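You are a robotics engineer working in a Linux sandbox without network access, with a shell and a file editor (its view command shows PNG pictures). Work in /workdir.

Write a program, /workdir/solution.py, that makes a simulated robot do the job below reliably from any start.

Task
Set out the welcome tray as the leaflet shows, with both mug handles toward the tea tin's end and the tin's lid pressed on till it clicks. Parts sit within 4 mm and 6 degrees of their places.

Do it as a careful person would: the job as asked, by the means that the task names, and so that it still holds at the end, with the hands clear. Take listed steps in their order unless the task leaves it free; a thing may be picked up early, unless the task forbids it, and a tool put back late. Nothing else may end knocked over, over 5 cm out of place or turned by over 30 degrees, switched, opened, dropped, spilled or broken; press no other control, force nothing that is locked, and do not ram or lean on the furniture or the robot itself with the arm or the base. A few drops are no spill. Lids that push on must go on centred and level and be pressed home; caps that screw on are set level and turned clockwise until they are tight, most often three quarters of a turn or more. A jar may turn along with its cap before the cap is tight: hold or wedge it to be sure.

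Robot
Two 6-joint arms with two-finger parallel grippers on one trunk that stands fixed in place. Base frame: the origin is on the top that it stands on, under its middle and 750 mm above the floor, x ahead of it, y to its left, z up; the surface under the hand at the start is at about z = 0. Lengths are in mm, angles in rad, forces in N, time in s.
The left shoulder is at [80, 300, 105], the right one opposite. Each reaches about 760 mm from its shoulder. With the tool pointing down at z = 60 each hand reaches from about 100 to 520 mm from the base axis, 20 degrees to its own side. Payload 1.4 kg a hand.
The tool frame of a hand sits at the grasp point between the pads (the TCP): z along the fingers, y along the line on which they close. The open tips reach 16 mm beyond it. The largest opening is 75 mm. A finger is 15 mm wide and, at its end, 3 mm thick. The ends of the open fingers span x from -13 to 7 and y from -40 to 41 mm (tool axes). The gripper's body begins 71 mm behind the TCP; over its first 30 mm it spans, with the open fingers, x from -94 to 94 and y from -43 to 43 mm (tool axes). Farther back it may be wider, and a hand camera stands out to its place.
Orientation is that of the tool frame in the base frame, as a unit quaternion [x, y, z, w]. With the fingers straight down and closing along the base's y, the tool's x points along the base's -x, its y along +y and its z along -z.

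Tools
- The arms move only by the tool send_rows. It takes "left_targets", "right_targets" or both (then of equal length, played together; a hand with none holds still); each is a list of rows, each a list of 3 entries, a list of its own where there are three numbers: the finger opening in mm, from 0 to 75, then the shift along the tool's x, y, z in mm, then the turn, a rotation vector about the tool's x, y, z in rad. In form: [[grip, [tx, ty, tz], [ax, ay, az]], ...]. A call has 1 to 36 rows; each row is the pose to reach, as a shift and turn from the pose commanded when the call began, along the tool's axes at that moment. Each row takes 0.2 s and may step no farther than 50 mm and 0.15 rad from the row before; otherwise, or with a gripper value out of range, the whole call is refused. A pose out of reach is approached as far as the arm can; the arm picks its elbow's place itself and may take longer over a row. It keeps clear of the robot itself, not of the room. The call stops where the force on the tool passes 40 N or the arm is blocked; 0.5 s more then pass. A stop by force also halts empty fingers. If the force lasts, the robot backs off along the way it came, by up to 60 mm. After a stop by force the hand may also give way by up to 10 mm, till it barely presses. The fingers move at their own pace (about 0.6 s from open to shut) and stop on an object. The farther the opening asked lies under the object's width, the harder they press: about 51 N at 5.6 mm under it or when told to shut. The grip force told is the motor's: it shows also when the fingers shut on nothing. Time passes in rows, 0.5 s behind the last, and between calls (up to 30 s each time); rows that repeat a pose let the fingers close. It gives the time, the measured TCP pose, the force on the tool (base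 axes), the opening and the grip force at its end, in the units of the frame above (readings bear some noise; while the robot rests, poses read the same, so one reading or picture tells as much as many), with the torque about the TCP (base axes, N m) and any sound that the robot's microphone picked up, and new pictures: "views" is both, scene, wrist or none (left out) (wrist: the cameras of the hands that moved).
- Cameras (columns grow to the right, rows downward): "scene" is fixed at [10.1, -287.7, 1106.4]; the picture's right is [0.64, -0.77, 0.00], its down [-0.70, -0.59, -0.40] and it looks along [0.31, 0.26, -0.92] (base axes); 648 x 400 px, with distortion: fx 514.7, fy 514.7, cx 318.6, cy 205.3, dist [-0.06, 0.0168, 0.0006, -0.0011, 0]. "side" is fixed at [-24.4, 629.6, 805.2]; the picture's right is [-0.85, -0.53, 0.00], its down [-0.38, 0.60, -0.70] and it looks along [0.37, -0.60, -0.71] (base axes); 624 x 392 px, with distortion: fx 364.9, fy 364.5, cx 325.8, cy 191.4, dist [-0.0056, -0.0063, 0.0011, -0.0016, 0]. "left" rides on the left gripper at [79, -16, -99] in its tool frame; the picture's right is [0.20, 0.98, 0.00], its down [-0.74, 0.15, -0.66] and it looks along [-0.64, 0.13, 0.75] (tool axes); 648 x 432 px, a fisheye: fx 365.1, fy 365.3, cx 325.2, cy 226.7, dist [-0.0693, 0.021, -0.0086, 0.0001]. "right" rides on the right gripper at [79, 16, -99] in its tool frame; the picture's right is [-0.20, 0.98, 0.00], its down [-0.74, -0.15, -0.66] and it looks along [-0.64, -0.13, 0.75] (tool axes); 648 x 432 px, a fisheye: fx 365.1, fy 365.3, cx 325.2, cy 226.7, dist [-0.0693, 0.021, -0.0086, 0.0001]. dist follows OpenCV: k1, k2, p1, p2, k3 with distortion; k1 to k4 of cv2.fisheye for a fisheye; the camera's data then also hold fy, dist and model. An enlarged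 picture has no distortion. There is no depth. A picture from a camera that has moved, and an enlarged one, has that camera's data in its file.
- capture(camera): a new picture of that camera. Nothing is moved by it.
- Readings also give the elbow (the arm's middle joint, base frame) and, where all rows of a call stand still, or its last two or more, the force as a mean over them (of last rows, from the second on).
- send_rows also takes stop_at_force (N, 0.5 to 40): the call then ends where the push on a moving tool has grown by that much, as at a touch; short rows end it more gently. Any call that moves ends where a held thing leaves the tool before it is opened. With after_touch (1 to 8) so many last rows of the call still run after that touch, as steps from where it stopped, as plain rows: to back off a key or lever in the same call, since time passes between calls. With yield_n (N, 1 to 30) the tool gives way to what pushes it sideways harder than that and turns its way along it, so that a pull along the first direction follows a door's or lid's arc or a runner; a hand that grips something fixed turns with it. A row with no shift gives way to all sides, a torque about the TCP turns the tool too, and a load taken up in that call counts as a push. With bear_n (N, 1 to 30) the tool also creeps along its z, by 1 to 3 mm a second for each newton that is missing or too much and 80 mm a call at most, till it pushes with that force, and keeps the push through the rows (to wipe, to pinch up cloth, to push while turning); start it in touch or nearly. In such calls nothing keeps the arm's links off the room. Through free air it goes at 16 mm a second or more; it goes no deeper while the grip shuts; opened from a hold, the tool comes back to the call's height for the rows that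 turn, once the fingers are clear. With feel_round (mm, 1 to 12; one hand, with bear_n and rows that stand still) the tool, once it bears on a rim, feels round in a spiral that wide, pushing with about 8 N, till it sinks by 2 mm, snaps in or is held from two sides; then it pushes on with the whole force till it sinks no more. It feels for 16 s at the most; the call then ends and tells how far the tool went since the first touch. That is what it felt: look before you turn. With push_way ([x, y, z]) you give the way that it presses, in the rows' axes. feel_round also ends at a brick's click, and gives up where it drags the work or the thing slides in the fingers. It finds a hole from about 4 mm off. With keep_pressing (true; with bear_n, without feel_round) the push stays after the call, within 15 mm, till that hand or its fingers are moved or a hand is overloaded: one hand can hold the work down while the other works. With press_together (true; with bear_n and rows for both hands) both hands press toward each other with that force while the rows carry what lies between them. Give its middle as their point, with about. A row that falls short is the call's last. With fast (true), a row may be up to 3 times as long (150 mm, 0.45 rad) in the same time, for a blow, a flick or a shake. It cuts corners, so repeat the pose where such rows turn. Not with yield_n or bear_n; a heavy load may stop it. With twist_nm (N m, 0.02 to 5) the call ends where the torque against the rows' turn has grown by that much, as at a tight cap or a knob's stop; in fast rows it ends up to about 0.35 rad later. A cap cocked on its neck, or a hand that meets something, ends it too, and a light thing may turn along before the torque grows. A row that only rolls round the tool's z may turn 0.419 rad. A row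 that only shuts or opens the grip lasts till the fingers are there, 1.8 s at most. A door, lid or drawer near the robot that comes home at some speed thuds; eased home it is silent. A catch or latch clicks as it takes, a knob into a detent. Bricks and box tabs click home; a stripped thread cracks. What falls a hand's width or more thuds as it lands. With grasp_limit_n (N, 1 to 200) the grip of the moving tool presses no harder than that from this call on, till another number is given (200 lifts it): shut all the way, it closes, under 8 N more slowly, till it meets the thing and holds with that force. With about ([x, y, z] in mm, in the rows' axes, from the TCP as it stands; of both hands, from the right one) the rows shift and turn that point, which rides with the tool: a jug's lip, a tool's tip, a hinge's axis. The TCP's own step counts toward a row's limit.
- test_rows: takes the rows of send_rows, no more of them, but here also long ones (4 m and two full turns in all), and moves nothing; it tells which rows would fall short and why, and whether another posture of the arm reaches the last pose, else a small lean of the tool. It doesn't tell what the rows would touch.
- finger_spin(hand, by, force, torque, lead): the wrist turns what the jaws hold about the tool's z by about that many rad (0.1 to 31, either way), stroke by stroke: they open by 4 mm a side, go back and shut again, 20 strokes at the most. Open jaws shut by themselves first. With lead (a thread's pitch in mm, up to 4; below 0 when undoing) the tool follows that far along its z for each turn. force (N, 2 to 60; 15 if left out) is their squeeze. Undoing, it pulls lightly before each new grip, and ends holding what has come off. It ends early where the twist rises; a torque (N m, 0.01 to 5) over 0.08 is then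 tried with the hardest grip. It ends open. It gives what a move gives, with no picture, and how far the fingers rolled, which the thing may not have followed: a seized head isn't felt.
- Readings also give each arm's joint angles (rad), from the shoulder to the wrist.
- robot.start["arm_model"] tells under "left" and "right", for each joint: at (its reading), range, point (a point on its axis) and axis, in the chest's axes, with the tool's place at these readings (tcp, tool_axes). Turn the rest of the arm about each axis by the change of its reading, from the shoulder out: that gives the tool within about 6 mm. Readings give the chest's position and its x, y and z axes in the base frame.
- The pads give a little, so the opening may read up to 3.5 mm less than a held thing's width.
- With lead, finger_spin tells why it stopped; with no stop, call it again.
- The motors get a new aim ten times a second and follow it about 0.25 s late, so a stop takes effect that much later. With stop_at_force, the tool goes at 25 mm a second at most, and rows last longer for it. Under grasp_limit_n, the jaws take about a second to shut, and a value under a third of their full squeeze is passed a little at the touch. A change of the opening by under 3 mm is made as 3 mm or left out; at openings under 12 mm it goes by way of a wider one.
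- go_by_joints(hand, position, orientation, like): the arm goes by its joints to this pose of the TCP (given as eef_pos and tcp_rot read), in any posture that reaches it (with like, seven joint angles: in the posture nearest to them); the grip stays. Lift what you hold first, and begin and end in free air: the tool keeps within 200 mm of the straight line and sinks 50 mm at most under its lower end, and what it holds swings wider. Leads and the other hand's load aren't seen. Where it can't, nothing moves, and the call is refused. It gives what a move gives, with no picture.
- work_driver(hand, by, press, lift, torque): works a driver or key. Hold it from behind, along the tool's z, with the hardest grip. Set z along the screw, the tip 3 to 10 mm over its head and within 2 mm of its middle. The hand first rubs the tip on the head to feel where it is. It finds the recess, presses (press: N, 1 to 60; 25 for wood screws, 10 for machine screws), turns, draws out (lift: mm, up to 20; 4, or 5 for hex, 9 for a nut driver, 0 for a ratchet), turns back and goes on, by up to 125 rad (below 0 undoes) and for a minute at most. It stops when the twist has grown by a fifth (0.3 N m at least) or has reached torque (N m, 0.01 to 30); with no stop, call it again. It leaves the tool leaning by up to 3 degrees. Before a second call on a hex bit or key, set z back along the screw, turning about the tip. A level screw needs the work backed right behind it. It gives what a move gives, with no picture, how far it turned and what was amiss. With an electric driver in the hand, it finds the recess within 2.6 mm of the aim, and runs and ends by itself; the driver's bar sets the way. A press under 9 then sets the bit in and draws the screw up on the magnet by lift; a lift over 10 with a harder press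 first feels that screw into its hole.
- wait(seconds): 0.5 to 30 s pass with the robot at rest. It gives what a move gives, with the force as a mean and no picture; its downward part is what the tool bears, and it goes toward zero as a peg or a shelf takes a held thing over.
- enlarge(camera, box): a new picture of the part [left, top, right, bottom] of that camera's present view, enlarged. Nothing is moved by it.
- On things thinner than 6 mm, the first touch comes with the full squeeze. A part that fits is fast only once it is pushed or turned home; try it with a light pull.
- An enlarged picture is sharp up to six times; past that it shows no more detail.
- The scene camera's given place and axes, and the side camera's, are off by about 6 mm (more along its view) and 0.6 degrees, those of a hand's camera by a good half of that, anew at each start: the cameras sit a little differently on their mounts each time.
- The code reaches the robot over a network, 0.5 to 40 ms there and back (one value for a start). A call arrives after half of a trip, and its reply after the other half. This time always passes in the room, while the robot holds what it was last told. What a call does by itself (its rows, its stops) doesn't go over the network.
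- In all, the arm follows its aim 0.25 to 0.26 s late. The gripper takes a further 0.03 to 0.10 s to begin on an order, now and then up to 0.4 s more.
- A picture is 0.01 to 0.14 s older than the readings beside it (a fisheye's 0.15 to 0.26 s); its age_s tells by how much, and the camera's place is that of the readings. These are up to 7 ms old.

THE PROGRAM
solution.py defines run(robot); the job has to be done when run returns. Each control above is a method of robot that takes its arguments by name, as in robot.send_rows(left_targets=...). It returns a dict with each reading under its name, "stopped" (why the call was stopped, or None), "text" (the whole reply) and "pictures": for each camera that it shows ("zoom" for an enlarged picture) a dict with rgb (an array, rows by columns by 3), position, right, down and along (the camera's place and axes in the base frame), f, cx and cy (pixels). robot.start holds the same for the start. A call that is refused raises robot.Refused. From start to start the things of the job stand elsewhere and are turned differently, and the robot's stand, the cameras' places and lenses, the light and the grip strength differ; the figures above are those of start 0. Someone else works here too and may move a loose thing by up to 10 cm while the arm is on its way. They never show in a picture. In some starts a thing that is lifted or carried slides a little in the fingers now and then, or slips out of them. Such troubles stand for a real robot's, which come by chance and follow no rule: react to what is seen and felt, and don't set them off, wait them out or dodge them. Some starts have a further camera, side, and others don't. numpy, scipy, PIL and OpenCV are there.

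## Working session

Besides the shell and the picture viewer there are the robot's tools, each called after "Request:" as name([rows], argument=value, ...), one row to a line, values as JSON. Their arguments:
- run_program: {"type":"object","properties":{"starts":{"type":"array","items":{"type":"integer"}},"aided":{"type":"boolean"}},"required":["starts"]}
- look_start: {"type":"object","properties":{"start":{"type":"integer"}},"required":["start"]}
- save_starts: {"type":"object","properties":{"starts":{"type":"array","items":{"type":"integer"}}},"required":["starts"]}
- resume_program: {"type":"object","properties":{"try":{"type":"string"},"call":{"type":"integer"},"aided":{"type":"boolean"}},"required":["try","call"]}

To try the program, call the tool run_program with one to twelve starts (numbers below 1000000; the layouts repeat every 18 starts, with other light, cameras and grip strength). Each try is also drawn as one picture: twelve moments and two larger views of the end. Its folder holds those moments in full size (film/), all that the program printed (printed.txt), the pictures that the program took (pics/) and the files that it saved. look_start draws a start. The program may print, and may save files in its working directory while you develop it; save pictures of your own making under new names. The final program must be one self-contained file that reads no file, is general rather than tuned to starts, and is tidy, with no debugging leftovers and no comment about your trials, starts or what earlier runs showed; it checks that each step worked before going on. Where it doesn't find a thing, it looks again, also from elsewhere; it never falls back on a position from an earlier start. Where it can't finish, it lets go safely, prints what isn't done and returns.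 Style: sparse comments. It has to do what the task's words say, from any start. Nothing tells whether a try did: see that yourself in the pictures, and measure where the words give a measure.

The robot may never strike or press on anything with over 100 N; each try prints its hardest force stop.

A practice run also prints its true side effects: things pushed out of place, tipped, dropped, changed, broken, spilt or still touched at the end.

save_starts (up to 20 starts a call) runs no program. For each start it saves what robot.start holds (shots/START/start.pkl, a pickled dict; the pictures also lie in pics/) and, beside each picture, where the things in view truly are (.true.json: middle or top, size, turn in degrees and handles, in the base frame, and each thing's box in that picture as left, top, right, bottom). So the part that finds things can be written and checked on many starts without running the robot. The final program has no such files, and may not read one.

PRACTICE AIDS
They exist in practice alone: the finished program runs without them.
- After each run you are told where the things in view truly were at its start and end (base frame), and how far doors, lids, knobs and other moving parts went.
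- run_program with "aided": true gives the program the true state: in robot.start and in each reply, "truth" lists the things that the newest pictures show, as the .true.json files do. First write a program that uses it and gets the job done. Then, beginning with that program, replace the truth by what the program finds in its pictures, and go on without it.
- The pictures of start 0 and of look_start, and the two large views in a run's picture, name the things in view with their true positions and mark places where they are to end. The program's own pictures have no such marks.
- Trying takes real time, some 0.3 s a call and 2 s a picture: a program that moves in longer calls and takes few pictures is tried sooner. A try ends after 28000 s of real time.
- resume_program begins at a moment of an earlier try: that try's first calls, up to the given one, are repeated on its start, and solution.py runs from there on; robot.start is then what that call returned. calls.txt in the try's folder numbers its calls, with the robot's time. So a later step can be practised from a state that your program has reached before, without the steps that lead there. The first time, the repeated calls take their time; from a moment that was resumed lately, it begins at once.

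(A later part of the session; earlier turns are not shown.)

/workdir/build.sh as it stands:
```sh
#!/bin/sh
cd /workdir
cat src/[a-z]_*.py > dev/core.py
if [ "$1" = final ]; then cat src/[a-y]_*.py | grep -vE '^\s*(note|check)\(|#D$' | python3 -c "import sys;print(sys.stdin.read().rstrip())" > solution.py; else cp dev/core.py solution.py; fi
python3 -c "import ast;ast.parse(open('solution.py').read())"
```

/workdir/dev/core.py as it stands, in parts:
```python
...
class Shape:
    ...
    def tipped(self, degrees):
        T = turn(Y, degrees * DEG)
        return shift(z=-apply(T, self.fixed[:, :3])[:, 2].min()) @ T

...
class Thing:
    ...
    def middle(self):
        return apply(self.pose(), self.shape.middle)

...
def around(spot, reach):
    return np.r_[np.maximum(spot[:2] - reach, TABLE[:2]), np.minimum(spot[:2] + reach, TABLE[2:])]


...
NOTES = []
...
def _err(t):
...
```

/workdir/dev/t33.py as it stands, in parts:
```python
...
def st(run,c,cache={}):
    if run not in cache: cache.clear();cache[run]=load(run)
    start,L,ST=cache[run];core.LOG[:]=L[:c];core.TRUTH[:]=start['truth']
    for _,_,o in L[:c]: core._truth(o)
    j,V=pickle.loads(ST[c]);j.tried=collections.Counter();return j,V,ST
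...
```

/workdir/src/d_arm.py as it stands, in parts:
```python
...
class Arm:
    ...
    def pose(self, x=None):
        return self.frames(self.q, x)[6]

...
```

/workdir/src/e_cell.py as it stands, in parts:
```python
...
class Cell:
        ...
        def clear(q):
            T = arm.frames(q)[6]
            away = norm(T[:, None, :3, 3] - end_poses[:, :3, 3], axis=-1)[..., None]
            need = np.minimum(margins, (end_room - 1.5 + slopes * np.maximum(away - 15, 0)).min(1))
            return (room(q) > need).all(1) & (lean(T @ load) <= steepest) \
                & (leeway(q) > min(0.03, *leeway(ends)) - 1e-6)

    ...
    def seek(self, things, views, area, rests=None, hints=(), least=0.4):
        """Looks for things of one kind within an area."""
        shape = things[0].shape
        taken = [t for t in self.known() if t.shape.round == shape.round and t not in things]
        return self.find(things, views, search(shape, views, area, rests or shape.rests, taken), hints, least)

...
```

```bash
cd /workdir && cat src/f_plan.py src/h_job.py
```

```text
# ---------------------------------------------------------------- grips and plans

class Grip:
    """A way to hold a round part: the tool's pose in the part's frame, before any turn about its axis."""

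    def __init__(self, kind, width, tip, depth, tilt, play=9, cost=0.0):
        t = tilt * DEG
        drop = max(x * np.sin(t) for x in (7.6, -3)) + (16 - depth) * np.cos(t)
        self.pose = shift(z=tip + drop) @ turn(Y, -t) @ DOWN @ shift(z=-depth)
        self.width, self.opening = width, min(width + 2 * play, 75)
        self.cost = cost + abs(tilt - 15) / 30 + (9 - play) / 3 + 2 * (tilt < -30)
        steps = np.arange(20, 120, 4.0)
        tips = apply(self.pose @ shift(z=-steps), grid((-3, 7.6), [0], [16]))
        self.back = steps[(SHAPES[kind].distance(tips).min(1) > 16).argmax()]


ACROSS = (-90, -72, 72, 90)
GRIPS = {
    'bottle': [Grip('bottle', 27, 146, 6, t, 12) for t in range(5, 70, 10)]
    + [Grip('bottle', 54, 74, depth, t, play, 2) for t in (50, 58, 66) for depth, play in ((5, 9), (9, 4))]
    + [Grip('bottle', 54, 66, 5, t, 9, 4) for t in (-50, *ACROSS)],
    'tin': [Grip('tin', 52, 36, 4, t) for t in range(-55, 70, 10)] + [Grip('tin', 52, 30, 5, t) for t in ACROSS],
    'tin lid': [Grip('tin lid', 55, 2.5, 10, t) for t in range(-25, 50, 10)],
    'mug': [Grip('mug', 68, 55, 4, t) for t in range(-55, 70, 10)] + [Grip('mug', 68, 40, 8, t) for t in ACROSS],
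    'infuser': [Grip('infuser', 54, 60, 11, t) for t in range(-45, 70, 10)]
    + [Grip('infuser', 54, 16, 7, t) for t in (-105, -90, 90, 105)],
    'infuser lid': [Grip('infuser lid', 17, 15.5, 8, t, 12) for t in range(-25, 60, 10)],
}
FIST = Grip('tin lid', 0, 15, 0, 0, 0)
WEIGHTS = {'bottle': 3.0, 'tin': 0.8, 'tin lid': 0.1, 'mug': 2.0, 'infuser': 0.5, 'infuser lid': 0.2}     # N
SPINS = turn(Z, np.arange(24) * 15 * DEG)
NOBODY = np.zeros((0, 3)), np.zeros(0)


class Place:
    """Where a part is to stand: a pose in the frame of its host, and how deep it goes in there."""

    def __init__(self, host, seat, depth):
        self.host, self.seat, self.depth = host, seat, depth

    def pose(self):
        return self.seat if self.host is None else self.host.pose() @ self.seat

    def miss(self, thing):
        """How far a thing is off sideways, upward, in lean and about its axis."""
        T = inverse(self.pose()) @ thing.pose()
        return norm(apply(T, thing.shape.middle * [0, 0, 1])[:2]), T[2, 3], lean(T), 0 if thing.shape.symmetric else abs(heading(T))

    def has(self, thing):
        side, up, tilt, twist = self.miss(thing)
        return thing.known and side < 3.5 and abs(up) < 4.5 and tilt < 5 * DEG and twist < 3 * DEG


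def hosts(thing):
    return [] if not isinstance(thing, Thing) else [thing] + hosts(thing.parent)


class Planner(Cell):
    def __init__(self, robot):
        super().__init__(robot)
        self.tried = collections.Counter()

    def costs(self, arm, thing, pose, tools, lift, grip):
        """What speaks against holding the thing at this pose with each of these tool poses."""
        Q = arm.solve(np.stack([tools, shift(z=lift) @ tools, tools @ shift(z=-grip.back)]))
        room = leeway(Q).min(0)
        cost, fine = np.full(len(tools), np.inf), np.nonzero(room > 0.06)[0]
        if len(fine):
            Q = Q[[0, 1, 2, 0]][:, fine]
            openings = np.repeat([grip.opening] * 3 + [(grip.opening + grip.width) / 2], len(fine))
            points, radii = arm.bulk(Q.reshape(-1, 6), openings)
            gaps = self.gaps(arm, (points, radii), (thing,), NOBODY).reshape(4, len(fine), -1)
            gaps[..., 0] += self.floor
            pinches, gaps = gaps[3].min(1) < 0, gaps.min(0)
            if thing.shape.tube is not None:
                fingers = apply(inverse(pose), points[:len(fine), -2 * len(FINGER_SKIN):])
                gaps = np.c_[gaps, norm(fingers[:, :, None] - HANDLE, axis=-1).min((1, 2)) - 9]
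            tight = np.maximum(14 - gaps, 0) ** 2 / 25 + np.maximum(3 - gaps, 0) * 3
            stretch = np.maximum(CRANK + 0.75 - Q[:2, :, 2].mean(0), 0)
            cost[fine] = np.where(pinches | (gaps.min(1) < -3), np.inf, tight.sum(1)) + 80 * stretch ** 2 \
                + 60 * np.maximum(0.25 - room[fine], 0) ** 2 + np.abs(Q[0, :, 4:]) @ [0.8, 0.4]
        return cost

    def table(self, arm, thing, pose, depth):
        """The costs of all grips and spins."""
        grips, spins, fallen = GRIPS[thing.kind], SPINS, lean(pose) > FALLEN
        if thing.shape.symmetric and fallen:
            spins = turn(Z, np.arctan2(pose[2, 1], pose[2, 0]) + grid((0, 180), range(-35, 36, 5)).sum(1) * DEG)
        tools = np.array([pose @ spins @ g.pose for g in grips])
        cost = np.array([self.costs(arm, thing, pose, T, depth + 18, g) for g, T in zip(grips, tools)])
        if fallen:
            cost[[g.pose[2, 3] > 140 for g in grips]] = np.inf
            cost += 12 * np.abs(tools[..., 2, 1])
        return cost, tools

    def best(self, thing, first, second):
        """The cheapest way to carry a thing between two tables of costs: cost, arm, grip and the first tool pose."""
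        plans = []
        for arm in self.arms:
            (a, pick), (b, _) = first[arm], second[arm]
            for k, grip in enumerate(GRIPS[thing.kind]):
                i, j = (a[k].argmin(), b[k].argmin()) if thing.shape.symmetric else [(a[k] + b[k]).argmin()] * 2
                cost = a[k, i] + b[k, j] + grip.cost + 3 * self.tried[thing, arm, grip]
                plans.append((cost, arm, grip, pick[k, i]))
        return min(plans, key=lambda plan: plan[0])

    def free_spots(self, thing, near, radius):
        """Level spots with room round them, the nearest first."""
        spots = grid(np.arange(160, 461, 20), np.arange(-440, 441, 20), [0])
        good = TRUNK.distance(spots + [0, 0, 50]) > radius + 40
        for other in self.known():
            local = apply(inverse(other.pose()), spots + [0, 0, 12])
            inside = (other.shape.size[:2] / 2 - np.abs(local[:, :2])).min(1)
            if other.kind == 'board':
                good &= np.abs(inside) > radius + 8
                spots[inside > 0, 2] = TOPS['board']
            elif not other.rides_on(thing):
                good &= other.shape.distance(local) > radius + (15 if other.kind == 'tray' else 38)
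        spots = spots[good]
        chosen = []
        for spot in spots[np.argsort(norm(spots[:, :2] - near[:2], axis=1))]:
            if all(norm(spot - c) > 45 for c in chosen):
                chosen.append(spot)
        return chosen

    def stops(self, thing, near):
        """Places to put a thing by: upright or, if it has fallen, also lying another way."""
        shape, T = thing.shape, thing.pose()
        spots = self.free_spots(thing, near, shape.size[0] / 2)
        seats = [shift(*s) for s in spots[:10]] if shape.symmetric else [shift(*s) @ R for s in spots[:3] for R in SPINS[::2]]
        if lean(T) > FALLEN and len(shape.rests) > 1:
            flat = shape.rests[1] @ turn(Z, np.arctan2(T[2, 1], -T[2, 0]))
            flat = shift(*-apply(flat, shape.middle)[:2]) @ flat
            seats += [shift(*s) @ R @ flat for s in self.free_spots(thing, near, shape.size[2] / 2)[:3] for R in SPINS[2::4]]
        return [Place(None, seat, 0) for seat in seats]

    def plan(self, thing, place):
        """Arm, grip, tool pose and the place of the next carry; where no one grip does it, a place on the way."""
        def tables(pose, depth):
            return {arm: self.table(arm, thing, pose, depth) for arm in self.arms}

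        seated = place.miss(thing)[0] < 12
        first, last = tables(thing.pose(), place.depth if seated else 8), tables(place.pose(), place.depth)
        plans = [(*self.best(thing, first, last), place)]
        if plans[0][0] > 10 + sum(min(cost.min() for cost, _ in table.values()) for table in (first, last)):
            stops = self.stops(thing, (thing.middle() + place.pose()[:3, 3]) / 2)
            if not thing.shape.symmetric:
                stops += [Place(place.host, place.seat @ R, place.depth) for R in SPINS[2::2]]
            for stop in stops:
                middle = tables(stop.pose(), max(stop.depth, 8))
                cost, *rest = self.best(thing, first, middle)
                plans.append((cost + self.best(thing, middle, last)[0] + 6, *rest, stop))
        cost, *plan = min(plans, key=lambda plan: plan[0])
        note('plan', thing.kind, round(cost, 1), plan[0].name, 'direct' if plan[-1] is place else plan[-1].pose()[:3, 3], plan[0].solve(plan[2]) / DEG, GRIPS[thing.kind].index(plan[1]))
        if not np.isfinite(cost):
            raise Trouble(f'no grip reaches the {thing.kind} and its place')
        return plan


# ---------------------------------------------------------------- the job

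class Job(Handler):
    def __init__(self, robot):
        super().__init__(robot)
        self.tray, self.leaflet = self.new('tray'), self.new('leaflet')
        self.boards = [self.new('board'), self.new('board')]
        counts = {'bottle': 2, 'tin': 1, 'tin lid': 1, 'infuser lid': 2, 'mug': 2, 'infuser': 2}
        self.parts = {kind: [self.new(kind) for _ in range(n)] for kind, n in counts.items()}
        self.done = {}

    def rise(self, arm):
        """Straight up, leaning back as far as the height takes."""
        start, path = links(arm.side, arm.target)[6], []
        azimuth = turn(Z, arm.target[0])
        for up in np.linspace(0, max(240 - start[2, 3], 1), 9)[1:]:
            tips = azimuth @ turn(Y, -np.linspace(up / 250, 1, 30)) @ inverse(azimuth)
            q = joints(arm.side, shift(*start[:3, 3] + [0, 0, up]) @ tips @ frame(start[:3, :3], [0, 0, 0]))
            if (leeway(q) > 0.05).any():
                path.append(q[(leeway(q) > 0.05).argmax()])
        stops = [arm.target] + path
        self.drive(arm, np.vstack([between(a, b, arm.side, 25, 0.1) for a, b in zip(stops, stops[1:])]))

    def scan(self, arm, base, area, count):
        """Pictures of the tray or a board from several sides; these big things calibrate the arm."""
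        views = []
        for _ in range(count):
            corner = base.shape.size[:2] / 2 + 25
            targets = apply(base.pose(), patch(*-corner, *corner)) if base.known else patch(*area)
            self.go_and_see(arm, targets, (270, 430), (45, 85), [v.pose()[:3, 3] for v in views])
            views += self.look(arm)
            self.track(arm.jaws, views[-1:])
            if not base.known:
                self.seek([base], views[-1:], area)
            for thing in sorted([self.tray, *self.boards], key=lambda t: t is not base):
                if thing.known:
                    self.track(thing, views[-1:])
        return views

    def survey(self):
        for move in (self.rise, self.park):
            for arm in self.arms:
                self.attempt(move, arm)
        middle, sides = (180, -260, 470, 260), [(200, 170, 490, 520), (200, -520, 490, -170)]
        views = self.overlook((150, -320, 720, 320))
        self.seek([self.tray], views, middle)
        for arm, board, area in zip(self.arms, self.boards, sides):
            views += self.scan(arm, self.tray, middle, 3)
            views += self.overlook(np.add(area, (-60, -70, 60, 70)))
            self.seek([board], views[-4:], area)
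            views += self.scan(arm, board, area, 3)
            self.attempt(self.park, arm)
        for turn_ in range(3):
            if not self.leaflet.known:
                self.seek([self.leaflet], views, (450, -260, 700, 260))
            for kind, parts in self.parts.items():
                missing = [t for t in parts if not t.known]
                if missing:
                    self.seek(missing, views, TABLE, None if turn_ or kind == 'bottle' else [UPRIGHT])
            if all(t.known for t in self.things) or turn_ == 2:
                break
            for arm, board, area in zip(self.arms, self.boards, sides):
                views += self.scan(arm, board, area, 2) + self.scan(arm, self.tray, middle, 1)
                self.attempt(self.park, arm)
        if not self.tray.known:
            raise Trouble('the tray is not to be found')
        for t in self.things: check('survey', t)  #D
        self.floor = LOW_FLOOR

    def steps(self):
        """The leaflet's steps: which kind of part goes to which places."""
        def rings(kind):
            places = [Place(self.tray, shift(x, y, TOPS['tray']), 11) for x, y in RINGS[kind]]
            source = np.mean([t.middle() for t in self.parts[kind]], 0)
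            return kind, sorted(places, key=lambda p: -norm(p.pose()[:3, 3] - source))

        def onto(kind, host, height, depth, play=0.0):
            """Where a part has play in its host, it makes up for some of the host's own miss."""
            misses = {t: (inverse(t.pose()) @ p.pose())[:2, 3] for t, p in self.done.items() if t.kind == host}
            return kind, [Place(t, shift(*np.clip(miss / 2, -play, play), height), depth) for t, miss in misses.items()]

        yield rings('bottle')
        yield rings('tin')
        yield onto('tin lid', 'tin', 60.5, 9.5)
        yield rings('mug')
        yield onto('infuser', 'mug', 30, 55, 0.8)
        yield onto('infuser lid', 'infuser', 62.7, 7)

    def choose(self, kind, place):
        """Of the loose parts of a kind, the nearest upright one."""
        loose = [t for t in self.parts[kind] if t not in self.done]
        return min(loose, key=lambda t: norm(t.middle() - place.pose()[:3, 3]) + 200 * lean(t.pose()) - 999 * t.known)

    def sits(self, thing, place):
        return self.clicks > 0 if thing.kind == 'tin lid' else place.has(thing)

    def carry(self, thing, place):
        if not thing.known:
            self.locate(thing, [place.pose()])
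        if self.sits(thing, place):
            return
        arm, hold, stop = self.approach(thing, place)
        if not self.sits(thing, place):
            self.pick(arm, thing, hold, place)
            arrived = self.deliver(arm, stop) is place and (place.has(thing) or not thing.known)
            if arrived and thing.kind == 'tin lid' and not self.clicks:
                self.press(thing, place)

    def fill(self, thing, place):
        for _ in range(7):
            self.attempt(self.carry, thing, place)
            if any(arm.held for arm in self.arms):
                break
            if self.sits(thing, place):
                spin = turn(Z, heading(inverse(place.pose()) @ thing.pose()))
                middle = (thing if place.has(thing) else place).pose()[:2, 3]
                thing.put(frame((place.pose() @ spin)[:3, :3], [*middle, place.pose()[2, 3]]),
                          np.array([0.7, 0.7, 0.5, 0.003, 0.003, 0.02]), place.host)
                self.done[thing] = place
                return
        self.done.pop(thing, None)
        raise Trouble(f'the {thing.kind} does not get to its place')

    def review(self):
        """Looks over the finished tray from both sides; returns the parts that are not as they should be."""
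        views = []
        for arm in self.arms:
            self.attempt(self.park, self.other(arm))
            self.go_and_see(arm, np.array([t.middle() for t in self.done]), (250, 400), (35, 70))
            views += self.look(arm)
            self.standing(self.tray, views[-1:])
        amiss = []
        for thing, place in self.done.items():
            if thing.kind != 'tin lid':
                thing.known = self.follow(thing, views, thing.pose(), [doubt(0.7, 0.7), doubt(4, 4)], 0.3) is not False
                check('review', thing, None, place)
                if not place.has(thing):
                    amiss.append(thing)
        return amiss

    def work(self):
        self.survey()
        for kind, places in self.steps():
            for place in places:
                self.fill(self.choose(kind, place), place)
        for _ in range(3):
            amiss = self.review()
            if not amiss:
                return
            for thing in amiss:
                self.fill(thing, self.done[thing])

    def finish(self):
        """Frees and parks the hands and tells what is not done."""
        for arm in self.arms:
            if arm.held is not None:
                self.attempt(self.lay_down, arm)
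            self.attempt(self.park, arm)
        undone = [t.kind for parts in self.parts.values() for t in parts if t not in self.done]
        print('Not in place: ' + ', '.join(undone) if undone else 'The tray is set out.')


def run(robot):
    job = Job(robot)
    job.attempt(job.work)
    job.finish()
```

```bash
cd /workdir && cat src/g_hand.py
```

```text
# ---------------------------------------------------------------- finding, picking and placing

NUDGE = np.array([1, 1, 0.1, 0.002, 0.002, 0.02])
SLIDE = np.array([1, 0.2, 1, 0.004, 0.02, 0.01])


def patch(x0, y0, x1, y1, z=20):
    return grid(np.linspace(x0, x1, 5), np.linspace(y0, y1, 5), [z])


def around(spot, reach):
    return np.r_[np.maximum(spot[:2] - reach, TABLE[:2]), np.minimum(spot[:2] + reach, TABLE[2:])]


def hoop(pose, radius, *heights):
    return np.vstack([apply(pose @ SPINS[::3], np.array([radius, 0.0, z])) for z in heights])


def apart(shape, A, B):
    """How far a shape has moved between two poses; a turn that doesn't show doesn't count."""
    marks = np.array([(0, 0, 0), (0, 0, shape.size[2]), (shape.reach * (not shape.symmetric), 0, 0)])
    return norm(apply(A, marks) - apply(B, marks), axis=1).max()


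class Handler(Planner):
    def park(self, arm):
        self.travel(arm, joints(arm.side, shift(250, 330 * arm.side, 260) @ turn(Y, -0.6) @ DOWN))

    def reach(self, arm, goal):
        """Travels to a pose, after parking the other arm if that is in the way."""
        q, fresh = arm.solve(goal), set(self.fresh)
        if self.gaps(arm, self.bulk(arm, np.linspace(arm.target, q, 8)[1:]))[:, 2].min() < MARGIN - 5:
            self.park(self.other(arm))
            self.fresh = fresh
        self.travel(arm, q)

    # -- keeping track

    def follow(self, thing, views, about, doubts, least=0.36):
        """Tracks a thing that may have moved, allowing for ever more until it fits.

        True if it was seen, False if it is not there, None if it is out of sight.
        """
        before, best = self.kalman.P.copy(), None
        for level, sigmas in enumerate(doubts):
            thing.shake(about, sigmas)
            fit = Fit(thing, views, self.known())
            if best is None or fit.quality > best[0].quality + 0.04 * level:
                best = fit, self.kalman.P
            self.kalman.P = before.copy()
            if fit.quality > 0.6 or fit.support < 12:
                break
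        fit, loosened = best
        note('follow', thing.kind, round(fit.quality, 2), round(fit.support), len(views))
        if fit.quality > least:
            self.kalman.P = loosened
            fit.commit()
            return True
        return False if fit.support > 40 and fit.quality < least - 0.08 else None

    def standing(self, thing, views):
        if thing.parent is not None:
            return self.follow(thing, views, thing.pose(), [NUDGE * 0.2, NUDGE * 1.5])
        nudge = NUDGE * [1, 1, 1, 1, 1, 50 / thing.shape.reach]
        doubts = [nudge * 0.3, nudge * 5] + [doubt(3, 7)] * thing.shape.round
        return self.follow(thing, views, shift(*thing.pose()[:3, 3]), doubts)

    def in_hand(self, arm, views):
        """Follows the held thing; where it has slipped far, tries all ways in which it can lie between the pads."""
        thing, tool = arm.held, arm.pose()
        if not arm.holds():
            raise Trouble(f'the {thing.kind} is not in the {arm.name} hand')
        if thing.known and self.follow(thing, views, tool, [SLIDE * 0.7, SLIDE * 4, SLIDE * 12]):
            return True
        before, known, shape = thing.pose(), thing.known, thing.shape
        x, z, angle = grid(*[np.arange(-96, 97, 6)] * 2, np.arange(36) * 10 * DEG).T
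        middle = apply(inverse(tool), thing.middle()) * [1, 0, 1]
        poses = tool @ shift(x, 0, z) @ turn(Y, angle) @ shift(*-middle) @ inverse(tool) @ before
        poses = poses[shape.distance(apply(inverse(poses) @ tool, TIP / 2)) < 3]
        poses = poses[np.argsort(-rate(shape, poses, views) * rate(shape, poses, views, 3))[:500]]
        found = self.find([thing], views, (), [before, *distinct(shape, poses, 8, 10)], 0.33)
        thing.put(thing.pose() if found else before, doubt(1, 1), arm)
        thing.known = found or known
        check(f'regain {found}', thing)
        return found

    def inspect(self, spot, views):
        """Checks that the loose parts round a spot are where they were."""
        views = views + self.overlook(around(spot, 190))
        for thing in self.loose():
            if thing.known and norm((thing.middle() - spot)[:2]) < 260:
                seen = self.standing(thing, views)
                thing.known = seen is not False
                if seen:
                    self.fresh.add(thing)
                if not seen: check('UNSEEN' if seen is None else 'GONE', thing)  #D

    def locate(self, thing, hints=()):
        """Looks for a thing that is not where it was, from ever more sides, farther round and in more poses."""
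        spot, views, eyes = thing.middle(), [], []
        thing.put(thing.pose(), doubt(0, 0))
        last, thing.known = thing.anchor, False
        for turn_, reach in enumerate((130, 130, 200, 300, 1000)):
            area = around(spot, reach)
            for arm in self.arms:
                part = np.clip(area, -np.inf, [520, 60, 520, 60]) if arm.side < 0 else np.clip(area, [0, -60, 0, -60], 520)
                if arm.held is None and part[3] - part[1] > 60:
                    far = min(2 * reach, 380)
                    self.go_and_see(arm, patch(*part), (far, far + 130), (45, 85), eyes)
                    views += self.look(arm)
                    eyes.append(views[-1].pose()[:3, 3])
            views += self.overlook(area)
            rests = [*thing.shape.rests] + [thing.shape.tipped(t) for t in (25, 50, 70, 110, 135, 180) if turn_ and thing.shape.round]
            if len(eyes) > 1 and self.seek([thing], views[-7:], area, rests, [last, *hints], 0.52 - 0.03 * turn_):
                check('located', thing)
                return
            thing.anchor = last
        raise Trouble(f'the {thing.kind} is not to be found')

    # -- picking

    def approach(self, thing, place):
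        """Brings an open hand before the thing; returns the arm, the tool's pose on the thing and the next stop."""
        hopeless = []
        for _ in range(4):
            if not thing.known:
                self.locate(thing, [place.pose()])
            for other in self.loose():
                if not other.known and other not in hopeless and norm(other.middle() - thing.middle()) < 260:
                    hopeless += [] if self.attempt(self.locate, other) else [other]
            arm, grip, tool, stop = self.plan(thing, place)
            planned, missing = thing.pose(), len(self.known())
            arm.hold, arm.grip = grip, min(arm.grip, grip.opening)
            self.reach(arm, tool @ shift(z=-grip.back))
            self.set_grip(arm, grip.opening)
            thing.put(planned, doubt(1.5, 1)) if thing.parent is not None else thing.loosen(doubt(1.5, 1))
            self.inspect(thing.middle(), self.look(arm))
            thing.known = thing in self.fresh
            self.rest(thing)
            if len(self.known()) == missing and apart(thing.shape, thing.pose(), planned) < 12:
                return arm, inverse(planned) @ tool, stop
        raise Trouble(f'the {thing.kind} does not stay in sight')

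    def pick(self, arm, thing, hold, place):
        """Takes up the thing before the hand, with the tool at the pose hold on it."""
        grip, arm.exit = arm.hold, arm.pose()
        self.tried[thing, arm, grip] += 1
        within = min((grip.opening - grip.width) / 5, 1.5)
        for back in (grip.back - 10, 0):
            goal = thing.pose() @ hold @ shift(z=-back)
            self.glide(arm, goal, 5)
            self.settle(arm, goal, within)
            if not self.standing(thing, self.look(arm)):
                raise Trouble(f'the {thing.kind} is not between the fingers')
            check('approach', thing, arm)
            self.settle(arm, thing.pose() @ hold @ shift(z=-back), within)
        lift = 18 + (place.depth if place.miss(thing)[0] < 12 else 8)
        self.set_grip(arm, 0)
        note('width', thing.kind, arm.width)
        if not -6 < arm.width - grip.width < 1.5:
            raise Trouble(f'the {arm.name} hand has not closed on the {thing.kind} alone')
        local = inverse(arm.pose()) @ thing.pose()
        off = apply(local, np.array([0, 0, hold[2, 3]]))[1]
        thing.put(arm.pose() @ shift(y=-off) @ local, doubt(0.5, 0.5), arm)
        arm.held, arm.girth, arm.weight, arm.exit = thing, arm.width, WEIGHTS[thing.kind], shift(z=lift) @ arm.pose()
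        self.drive(arm, arm.target[None], -GRAVITY * arm.weight)
        self.withdraw(arm)

    def withdraw(self, arm):
        if arm.exit is not None:
            goal, arm.exit = arm.exit, None
            self.glide(arm, goal, 5, force=-GRAVITY * arm.weight)

    # -- placing

    def post(self, arm, place):
        """Sends the other arm to where it sees the place from the side."""
        tool = self.heights(arm, place)(0)
        postures = arm.solve(np.array([tool, shift(z=place.depth + 30) @ tool, tool @ shift(z=-arm.hold.back)]))
        points, radii = self.bulk(arm, np.vstack([postures, np.linspace(arm.target, postures[1], 5)]))
        targets = hoop(place.pose(), arm.held.shape.size[0] / 2 + 3, place.depth - 4, place.depth + 14)
        eye = (tool @ inverse(arm.pose()) @ arm.camera.pose())[:3, 3]
        return self.go_and_see(self.other(arm), targets, (170, 380), (22, 55), [eye, 2 * targets.mean(0) - eye],
                               (points.reshape(-1, 3), np.tile(radii, len(points))), (postures[0], arm.width))

    def check_hosts(self, arm, place, views):
        """Follows the tray and the things on it that make a place; true if the place was seen."""
        found = [self.standing(host, views) for host in hosts(place.host)[::-1]]
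        if found and found[0] is False:
            self.withdraw(arm)
            self.locate(hosts(place.host)[-1])
            raise Trouble('the tray has moved')
        return not found or found[-1]

    def watch(self, arm, place, views):
        """Follows the held thing and its place; true if both were seen."""
        return all([self.in_hand(arm, views), self.check_hosts(arm, place, views)])

    def spin_at(self, arm, place):
        """The best turn about its axis for the held thing at a place, or None if the hand doesn't fit there."""
        spins = SPINS if arm.held.shape.symmetric else SPINS[:1]
        tools = place.pose() @ spins @ inverse(arm.held.pose()) @ arm.pose()
        cost = self.costs(arm, arm.held, place.pose(), tools, place.depth + 18, arm.hold)
        return spins[cost.argmin()] if np.isfinite(cost.min()) else None

    def heights(self, arm, place):
        """A function that gives the tool's pose for the held thing to be so high over its place."""
        thing, spin = arm.held, self.spin_at(arm, place)
        if spin is None:
            raise Trouble(f'the {thing.kind} cannot be set down as it is held')
        return lambda height: shift(z=height) @ place.pose() @ spin @ inverse(thing.pose()) @ arm.pose()

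    def lower(self, arm, place, eyes):
        """Brings the held thing over its place and down into it, under the cameras of the arms in eyes."""
        thing, above = arm.held, self.heights(arm, place)
        self.reach(arm, above(place.depth + 20))
        for height, within in ((20, 2.5), (5, 1)):
            for _ in range(4):
                self.settle(arm, above(place.depth + height), within)
                seen = self.watch(arm, place, self.look(*eyes))
                check('hover', thing, arm, place)
                if seen and apart(thing.shape, thing.pose(), shift(z=place.depth + height) @ place.pose()) < height / 2:
                    break
            else:
                raise Trouble(f'the {thing.kind} is not seen over its place')
            arm.exit = above(place.depth + 20)
            self.glide(arm, above(place.depth + 5), 5)
        self.settle(arm, above(place.depth + 5), 0.7)
        for height in (place.depth - 12, 5) if place.depth > 20 else ():
            self.glide(arm, above(height), 2.5)
            self.in_hand(arm, self.look(*eyes))
            check('sinking', thing, arm, place)
            if place.miss(thing)[0] > 6 or place.miss(thing)[1] > height + 7:
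                raise Trouble(f'the {thing.kind} catches on the rim')
            self.settle(arm, above(height), 0.5 + height / 40)
        self.glide(arm, above(1), 2.5)
        self.glide(arm, above(0), force=3 * GRAVITY)
        self.in_hand(arm, self.look(*eyes))
        check('down', thing, arm, place)
        if place.miss(thing)[1] > 4.5:
            raise Trouble(f'the {thing.kind} does not go into its place')

    def set_down(self, arm, place):
        thing = arm.held
        eyes = self.arms if place.host is not None and self.post(arm, place) else [arm]
        views = self.look(*eyes)
        thing.known = self.in_hand(arm, views)
        if not thing.known:
            raise Trouble(f'the {thing.kind} is not seen in the {arm.name} hand')
        self.check_hosts(arm, place, views)
        self.inspect(thing.middle(), views)
        check('lifted', thing, arm)
        if not place.has(thing):
            self.lower(arm, place, eyes)
        self.let_go(arm, place.host)
        thing.known = bool(self.follow(thing, self.look(*eyes), thing.pose(), [doubt(1, 1), doubt(4, 4)], 0.27))
        check('released', thing, arm, place)

    def let_go(self, arm, host=None):
        thing = arm.held
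        arm.way *= 0
        self.drive(arm, arm.q[None], np.zeros(3))
        thing.put(thing.pose(), doubt(0.5, 0.5), host)
        arm.held, arm.weight, arm.exit = None, 0.0, arm.pose() @ shift(z=-arm.hold.back)
        self.set_grip(arm, arm.hold.opening)
        self.withdraw(arm)

    def deliver(self, arm, place):
        """Sets the held thing down at its place or, failing that twice, at a free spot; returns where."""
        def places():
            yield from (place, place)
            stops = self.stops(arm.held, arm.held.middle())
            yield from itertools.islice((stop for stop in stops if self.spin_at(arm, stop) is not None), 3)

        for stop in places():
            doubtful = not arm.held.known
            done = self.attempt(self.set_down, arm, stop)
            if arm.held is None:
                return stop if done else None
            if doubtful and not arm.held.known:
                break
        self.lay_down(arm)

    def presser(self, lid, top):
        """The arm that presses down on a point with the least strain, and its tool's pose about that point."""
        tools = (SPINS[:, None] @ turn(Y, np.arange(-24, 25, 6) * DEG) @ DOWN @ shift(*-TIP)).reshape(-1, 4, 4)
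        plans = []
        for arm in self.arms:
            Q = arm.solve(shift(*top) @ tools)
            strain = arm.strain(Q, 40 * GRAVITY)
            room = np.minimum(leeway(Q + strain) * 100, body_gap(*arm.bulk(Q + strain, 0)))
            cost = self.costs(arm, lid, lid.pose(), shift(*top + [0, 0, 10]) @ tools, 20, FIST) \
                + 100 * (strain ** 2).sum(1) + np.maximum(8 - room, 0) + 0.5 * np.abs(Q - arm.target).max(1)
            plans.append((cost.min(), arm, tools[cost.argmin()]))
        cost, arm, tool = min(plans, key=lambda plan: plan[0])
        note('presser', round(cost, 1), arm.name, 180 - lean(tool) / DEG, arm.strain(arm.solve(shift(*top) @ tool), 40 * GRAVITY) * 1000)
        if not np.isfinite(cost):
            raise Trouble(f'no hand can press on the {lid.kind}')
        return arm, tool

    def press(self, lid, place):
        """Presses the middle of a lid with the shut fingers, ever harder until it clicks."""
        def top(height):
            return place.pose()[:3, 3] + [0, 0, lid.shape.size[2] + 1 + height]

        arm, tool = self.presser(lid, top(0))
        self.reach(arm, shift(*top(30)) @ tool)
        self.set_grip(arm, 0)
        self.check_hosts(arm, place, self.look(arm))
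        arm.exit = arm.pose()
        self.glide(arm, shift(*top(7)) @ tool, 5)
        self.settle(arm, shift(*top(7)) @ tool, 1)
        self.glide(arm, shift(*top(0)) @ tool, 2.5)
        for force in range(6, 47, 5):
            self.drive(arm, np.tile(arm.target, (3, 1)), force * GRAVITY)
            if self.clicks:
                break
        note('press', force, apply(arm.pose(), TIP) - top(0))
        self.drive(arm, np.tile(arm.target, (4, 1)), np.zeros(3))
        self.withdraw(arm)
        if not self.clicks:
            raise Trouble(f'the {lid.kind} does not click')

    # -- setbacks

    def attempt(self, step, *arguments):
        """Runs a step; after a setback it frees the hands and returns False."""
        try:
            step(*arguments)
            return True
        except Trouble as trouble:
            print(trouble)
            note('TROUBLE', trouble)
        for arm in self.arms:
            try:
                self.recover(arm)
            except Trouble as trouble:
                print(trouble)
        return False

    def recover(self, arm):
        """Notes what has been lost and takes the hand out of whatever it was in."""
        thing = arm.held
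        if thing is not None and not arm.holds():
            thing.put(shift(*thing.middle()[:2], TOPS['tray']), doubt(0, 0))
            thing.known, arm.held, arm.weight = False, None, 0.0
            self.drive(arm, arm.target[None], np.zeros(3))
        elif thing is None and arm.exit is not None and arm.width > 5:
            self.set_grip(arm, arm.hold.opening)
        self.withdraw(arm)

    def sink(self, arm):
        """Goes down till the held thing bears on something or the hand has no more room."""
        lags = []
        for _ in range(50):
            goal = shift(z=-8) @ arm.frames(arm.target)[6]
            room = self.gaps(arm, arm.bulk(arm.solve(goal[None]), arm.width))[0]
            lags.append(arm.pose()[2, 3] - goal[2, 3])
            if min(room[0] + self.floor, *room[1:]) < 2 or lags[-1] > min(lags) + 9:
                break
            self.glide(arm, goal, 4)

    def lay_down(self, arm):
        """Puts the held thing down where it is."""
        self.attempt(self.sink, arm)
        if arm.held is not None:
            thing = arm.held
            self.let_go(arm)
            thing.known = False
```

```bash
cd /workdir && cat src/z_debug.py; cat dev/t33.py; cat nn.sh; cat dev/sub.py
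```

```text
import pickle as _pk, time as _tm, traceback as _tb
np.set_printoptions(precision=1, suppress=True, linewidth=200)
_run = run
LOG = []
NOTES = []
_NAME = {'tray': 'welcome tray', 'leaflet': 'tray leaflet', 'bottle': 'mineral water bottle', 'tin': 'tea tin', 'tin lid': 'tin lid',
         'mug': 'infuser mug', 'infuser': 'tea infuser', 'infuser lid': 'infuser lid', 'board': 'board'}
TRUTH = []


def note(*a):
    NOTES.append(f'{len(LOG)} ' + ' '.join(map(str, a)))


def _err(t):
    c = apply(t.pose(), np.array([15, 0, 42.5])) if t.kind == 'mug' else t.middle()
    L = [x for x in TRUTH if x['name'].endswith(_NAME[t.kind]) and 'centre' in x]
    if not L:
        return 'at', c
    x = min(L, key=lambda x: norm(c - x['centre']))
    return 'true', x['centre'], x['tilt'], 'err', c - x['centre'], round((heading(t.pose()) / DEG - x['yaw'] + 180) % 360 - 180 if t.kind in ('mug', 'tray') else lean(t.pose()) / DEG - x['tilt'], 1)


def check(what, t, arm=None, place=None):
    out = [what, t.kind, *_err(t)] if t.known else [what, t.kind, 'MISSING']
    if place is not None:
        T = inverse(place.pose()) @ t.pose()
        out += ['| miss', t.pose()[:3, 3] - place.pose()[:3, 3], round(lean(T) / DEG, 1), round(place.miss(t)[3] / DEG, 1)]
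        if place.host is not None:
            out += ['| host', *_err(place.host)[-2:]]
    if arm is not None:
        out += ['| lead', arm.lead * 1000]
    note(*out)


STATES = {}
_view_init, _look, _overlook = View.__init__, Cell.look, Cell.overlook


def _vi(s, picture, camera, postures):
    _view_init(s, picture, camera, postures)
    s.index = len(LOG) - 1


def _vset(s, d):
    _view_init(s, list(LOG[d['index']][2]['pictures'].values())[0], None, None)
    s.__dict__.update(d)


def shape_named(k):
    return OPEN_JAWS if k == 'jaws' else SHAPES[k]


def grip_named(k, i):
    return GRIPS[k][i]


def _snap(f):
    def g(s, *a):
        views = f(s, *a)
        s.all_views = getattr(s, 'all_views', []) + views if s.floor > 100 else []
        r, s.robot = s.robot, None
        if RECORD:
            _pk.dump((len(LOG), _pk.dumps((s, views))), RECORD)
        s.robot = r
        return views
    return g


RECORD = False
View.__init__, View.__setstate__, Cell.look, Cell.overlook = _vi, _vset, _snap(_look), _snap(_overlook)
View.__getstate__ = lambda s: {k: v for k, v in s.__dict__.items() if k in ('camera', 'postures', 'frozen', 'index')}
Shape.__reduce__ = lambda s: (shape_named, (next((k for k, v in SHAPES.items() if v is s), 'jaws'),))
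Grip.__reduce__ = lambda s: (grip_named, next((k, v.index(s)) for k, v in GRIPS.items() if s in v))


def _register():
    import sys, types
    if __name__ != 'core':
        m = types.ModuleType('core')
        m.__dict__.update(globals())
        sys.modules['core'] = m
        for v in list(globals().values()):
            if getattr(v, '__module__', None) == __name__ and isinstance(v, (type, types.FunctionType)):
                v.__module__ = 'core'


def load(run):
    f, log, states = open(f'/workdir/runs/{run}/log.pkl', 'rb'), [], {}
    start = _pk.load(f)
    if isinstance(start, tuple):
        return start
    while True:
        try:
            x = _pk.load(f)
        except Exception:
            return start, log, states
        log.append(x) if len(x) == 3 else states.update([x])


def state(run, call):
    start, LOG[:], states = load(run)
    del LOG[call:]
    for _, _, out in LOG:
        _truth(out)
    return _pk.loads(states[call])


def _truth(out):
    for t in out.get('truth') or []:
        if 'centre' in t:
            TRUTH[:] = [x for x in TRUTH if not (x['name'] == t['name'] and 'centre' in x and norm(np.subtract(x['centre'], t['centre'])) < 30)] + [t]


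INJECT = 3
_DROPS, _drive, _travel = [], Cell.drive, Cell.travel


def _dropping_travel(s, arm, goal):
    s.travelling = True
    try:
        _travel(s, arm, goal)
    finally:
        s.travelling = False


def _dropping_drive(s, arm, path, force=None):
    if arm.held is not None and getattr(s, 'travelling', False) and len(path) > 10 and s.things.index(arm.held) in _DROPS:
        _DROPS.remove(s.things.index(arm.held))
        k = 2 + int((len(path) - 7) * rng.random() ** 1.3)
        _drive(s, arm, path[:k])
        note('INJECT', arm.held.kind, k, len(path), arm.held.pose()[:3, 3], round(lean(arm.held.pose()) / DEG))
        print('drop', arm.held.kind, arm.held.pose()[:3, 3].round())
        arm.grip = arm.hold.opening
        _drive(s, arm, path[k:k + 3])
        s.set_grip(arm, 0)
        raise Trouble('injected')
    _drive(s, arm, path, force)


Cell.drive, Cell.travel = _dropping_drive, _dropping_travel


class _Rec:
    def __init__(s, r):
        s._r, s.start, s.Refused = r, r.start, r.Refused
        TRUTH[:] = r.start.get('truth', [])

    def __getattr__(s, name):
        def call(**k):
            out = getattr(s._r, name)(**k)
            LOG.append(None)
            _pk.dump((name, k, out), RECORD)
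            _truth(out)
            if out.get('stopped') or out.get('heard'):
                note('STOP/SOUND', out['stopped'], out.get('heard'))
            return out
        return call


def run(robot):
    global RECORD
    RECORD = open('log.pkl', 'wb')
    _pk.dump(robot.start, RECORD)
    _register()
    _DROPS[:] = np.random.default_rng(int(robot.start['pictures']['scene']['rgb'].sum())).permutation(10)[:INJECT] + 4
    t0 = _tm.process_time()
    try:
        _run(_Rec(robot))
    except Exception:
        print(_tb.format_exc()[-700:])
    print('cpu', round(_tm.process_time() - t0), 'calls', len(LOG), 'MB', __import__('resource').getrusage(0).ru_maxrss // 1024)
    open('notes.txt', 'w').write('\n'.join(NOTES) + '\n')
    RECORD.close()
from t10 import *
import collections
def st(run,c,cache={}):
    if run not in cache: cache.clear();cache[run]=load(run)
    start,L,ST=cache[run];core.LOG[:]=L[:c];core.TRUTH[:]=start['truth']
    for _,_,o in L[:c]: core._truth(o)
    j,V=pickle.loads(ST[c]);j.tried=collections.Counter();return j,V,ST
if __name__=='__main__':
  run=sys.argv[1]
  for c in map(int,sys.argv[2].split(',')):
    j,V,ST=st(run,c);a=next(a for a in j.arms if a.held);a.held.known=False;t0=time.time();NOTES.clear()
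    print(c,len(V),j.in_hand(a,V),round(time.time()-t0,1),*core._err(a.held),NOTES[0] if len(NOTES)>1 else '')
#!/bin/sh
# nn.sh RUN FROM TO
awk -v a=$2 -v b=$3 '$1>=a && $1<=b' /workdir/runs/$1/notes.txt | grep -v " settle [012] " | sed 's/| lead.*//' | cut -c1-160
def sub(path, a, b):
    path='/workdir/src/'+path
    s=open(path).read()
    assert s.count(a)==1, (path,a,s.count(a))
    open(path,'w').write(s.replace(a,b))
```

```bash
cd /workdir && cat dev/t10.py | head -40; cat dev/t31.py; ./nn.sh 017_start20 95 125 | head -30; ./nn.sh 017_start30 185 210 | head -20
```

```text
import core,pickle,json,time,sys
from core import *
sys.path.insert(0,'.');from mont import mont
np.set_printoptions(precision=1,suppress=True,linewidth=200)
class R: pass
def draw(v,things,scale=1):
    im=cv2.resize(v.rgb[...,::-1],None,fx=scale,fy=scale,interpolation=cv2.INTER_CUBIC)
    for t in things:
        s=Sight(v,t,things)
        if not len(s.rows): continue
        for u,g in zip(s.pixels,s.match(1)[1]): cv2.circle(im,tuple(np.round(((u+.5)*scale-.5)*16).astype(int)),8,(0,255,0) if g>.3 else (255,0,255),-1,cv2.LINE_AA,4)
    return im
if __name__=='__main__':
  ims=[]
  for s in range(0,36):
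    r=R();r.start=pickle.load(open(f'shots/{s}/start.pkl','rb'));j=Job(r);t0=time.time()
    v=j.view(r.start['pictures']['scene'],j.scene)
    T={t['name']:t for t in json.load(open(f'shots/{s}/pics/000_scene.true.json'))['things']}
    a=j.find([j.tray],[v],(180,-260,470,260));t1=time.time();b=j.find([j.leaflet],[v],(450,-260,700,260));t2=time.time()
    L=T.get('tray leaflet')
    q=[round(Fit(x,[v],j.known()).quality,2) for x in (j.tray,j.leaflet)]
    jq=[round(Fit(a_.jaws,[j.view(r.start['pictures'][a_.name],a_.camera)],[]).quality,2) for a_ in j.arms]
    print(s,a,j.tray.middle()-T['welcome tray']['centre'],round(heading(j.tray.pose())/DEG-T['welcome tray']['yaw'],1),b,L and j.leaflet.middle()-L['centre'],round(lean(j.leaflet.pose())/DEG),q,jq,round(t1-t0,1),round(t2-t1,1))
    ims.append(draw(v,j.known()))
  mont(ims[:9],'v/a.png',3,1)
from t10 import *
# redo the survey's find from the recorded state: RUN [CALL]
for run in sys.argv[1:]:
    start,L,ST=load(run)
    c=int([l for l in open(f'runs/{run}/notes.txt') if ' survey ' in l][0].split()[0]);k=max(x for x in ST if x<=c)
    core.LOG[:]=L[:k];core.TRUTH[:]=start['truth']
    for _,_,o in L[:c]: core._truth(o)
    j,V=pickle.loads(ST[k]);V=j.all_views;del ST;t0=time.time();NOTES.clear()
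    for kind,parts in j.parts.items():
        j.find(parts,V,TABLE,None if kind=='bottle' else [UPRIGHT])
    E=[core._err(t) for p in j.parts.values() for t in p if t.known];m=np.median([e[4] for e in E],0)
    print(run,len(E),round(time.time()-t0),'s',[(e[2],e[5],round(norm(e[4]-m),1)) for e in E if e[2] or abs(e[5])>2 or norm(e[4]-m)>3],' '.join(n.split()[-len(n.split()[2:]):][0][:3]+n.split(' [')[0].split()[-3][1:]+'FL'[n.split(' [')[0].endswith('True')] for n in NOTES))
95 follow bottle 0.54 128 1
95 approach bottle true [400.0, -364.0, 90.0] 0 err [ 9.1 -0.2  0.1] 0.1 
99 follow bottle 0.54 146 1
99 approach bottle true [400.0, -364.0, 90.0] 0 err [ 9.1 -0.2  0.2] 0.1 
100 width bottle 26.6
105 follow bottle 0.63 150 2
105 follow tray 0.64 752 2
106 follow tin 0.58 147 3
106 follow tin lid 0.71 93 3
106 follow infuser lid 0.55 94 3
106 lifted bottle true [399.0, -365.0, 114.0] 0 err [11.2  1.3 -0.8] 0.5 
107 INJECT bottle 14 24 [ 385.4 -134.2   80. ] 10
109 TROUBLE injected
117 found bottle 0.4 False False [40. 39. 38.]
117 located bottle true [502.0, -237.0, 27.0] 90 err [-16.8  46.8   0.6] -0.2
117 plan bottle 15.7 right direct [ 29.5  24.6 106.   32.4  25.1 -89.1] 12
123 follow bottle 0.39 212 2
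123 follow tin 0.46 15 2
185 width tin lid 53.6
191 follow tin lid 0.64 109 2
191 follow tray 0.7 912 2
191 follow tin 0.53 240 2
192 follow infuser lid 0.52 152 3
192 lifted tin lid true [282.0, -246.0, 41.0] 0 err [ 3.4 -0.6  0.3] 0.5 
193 INJECT tin lid 6 13 [ 300.8 -204.5  105.7] 3
194 STOP/SOUND None thud
195 TROUBLE injected
204 found tin lid 0.79 False False [79. 71. 67. 40. 40. 37. 33. 28. 28. 23.  6.]
204 located tin lid true [301.0, -198.0, 24.0] 42 err [ 3.3 -0.2  0.9] 96.3
204 plan tin lid inf left direct [ -65.1   69.1  115.6 -121.6    2.    23.6] 0
204 TROUBLE no grip reaches the tin lid and its place
204 plan tin lid inf left direct [ -65.1   69.1  115.6 -121.6    2.    23.6] 0
204 TROUBLE no grip reaches the tin lid and its place
204 plan tin lid inf left direct [ -65.1   69.1  115.6 -121.6    2.    23.6] 0
204 TROUBLE no grip reaches the tin lid and its place
204 plan tin lid inf left direct [ -65.1   69.1  115.6 -121.6    2.    23.6] 0
204 TROUBLE no grip reaches the tin lid and its place
204 plan tin lid inf left direct [ -65.1   69.1  115.6 -121.6    2.    23.6] 0
```

```bash
cd /workdir && cat > dev/t34.py <<'E'
from t33 import *
# replay a locate from recorded views: RUN FROM TO KIND
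run=sys.argv[1];a,b=map(int,sys.argv[2:4]);kind=sys.argv[4]
j,V,ST=st(run,b)
views=[]
for c in sorted(ST):
    if a<=c<=b:
        jj,VV=pickle.loads(ST[c])
        for v in VV:
            w=pickle.loads(pickle.dumps(v)) if 0 else v
            w.frozen=w.pose() if w.camera is not jj.scene else None
            w.camera={'scene':j.scene,'left':j.arms[0].camera,'right':j.arms[1].camera}[w.camera.kind]
            w.postures={j.arms[k]:p for k,p in enumerate(w.postures.values())}
            views.append(w)
t=next(t for t in j.parts[kind] if not t.known)
print(len(views),t.middle())
for turn_ in (0,1):
    NOTES.clear();t0=time.time();last=t.anchor
    rests=[*t.shape.rests]+[t.shape.tipped(x) for x in (25,50,70,110,135,180) if turn_]
    print(j.seek([t],views[-7:],around(t.middle(),130),rests,[last],0.52-0.03*turn_),NOTES,*core._err(t),round(time.time()-t0));t.anchor=last
E
python3 dev/t34.py 017_start20 110 117 bottle; python3 dev/t34.py 017_start30 196 204 "tin lid"
```

```text
3 [ 359.8 -104.5   92. ]
True ['117 found bottle 0.55 False False [55. 54. 50. 48. 41. 40. 33. 31.]'] true [502.0, -237.0, 27.0] 90 err [7.3 1.3 0.6] 0.5 6
True ['117 found bottle 0.54 False False [54. 52. 40. 40. 39. 34. 32.]'] true [502.0, -237.0, 27.0] 90 err [7.3 1.1 0.7] 0.8 8
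4 [ 302.1 -187.3   17.5]
False [] true [301.0, -198.0, 24.0] 42 err [  3.8   1.5 -16.5] -42.0 1
True ['204 found tin lid 0.71 False False [71. 71. 71. 71. 71. 71. 68. 68. 68. 68. 68. 67. 67. 67. 38. 36. 31. 23.]'] true [301.0, -198.0, 24.0] 42 err [ 3.9 -1.1 -0. ] 0.3 6
```

```bash
cd /workdir && rm -f runs/01[0-5]*/log.pkl; ./build.sh && grep -n "^INJECT" solution.py
```

```text
2081:INJECT = 3
```

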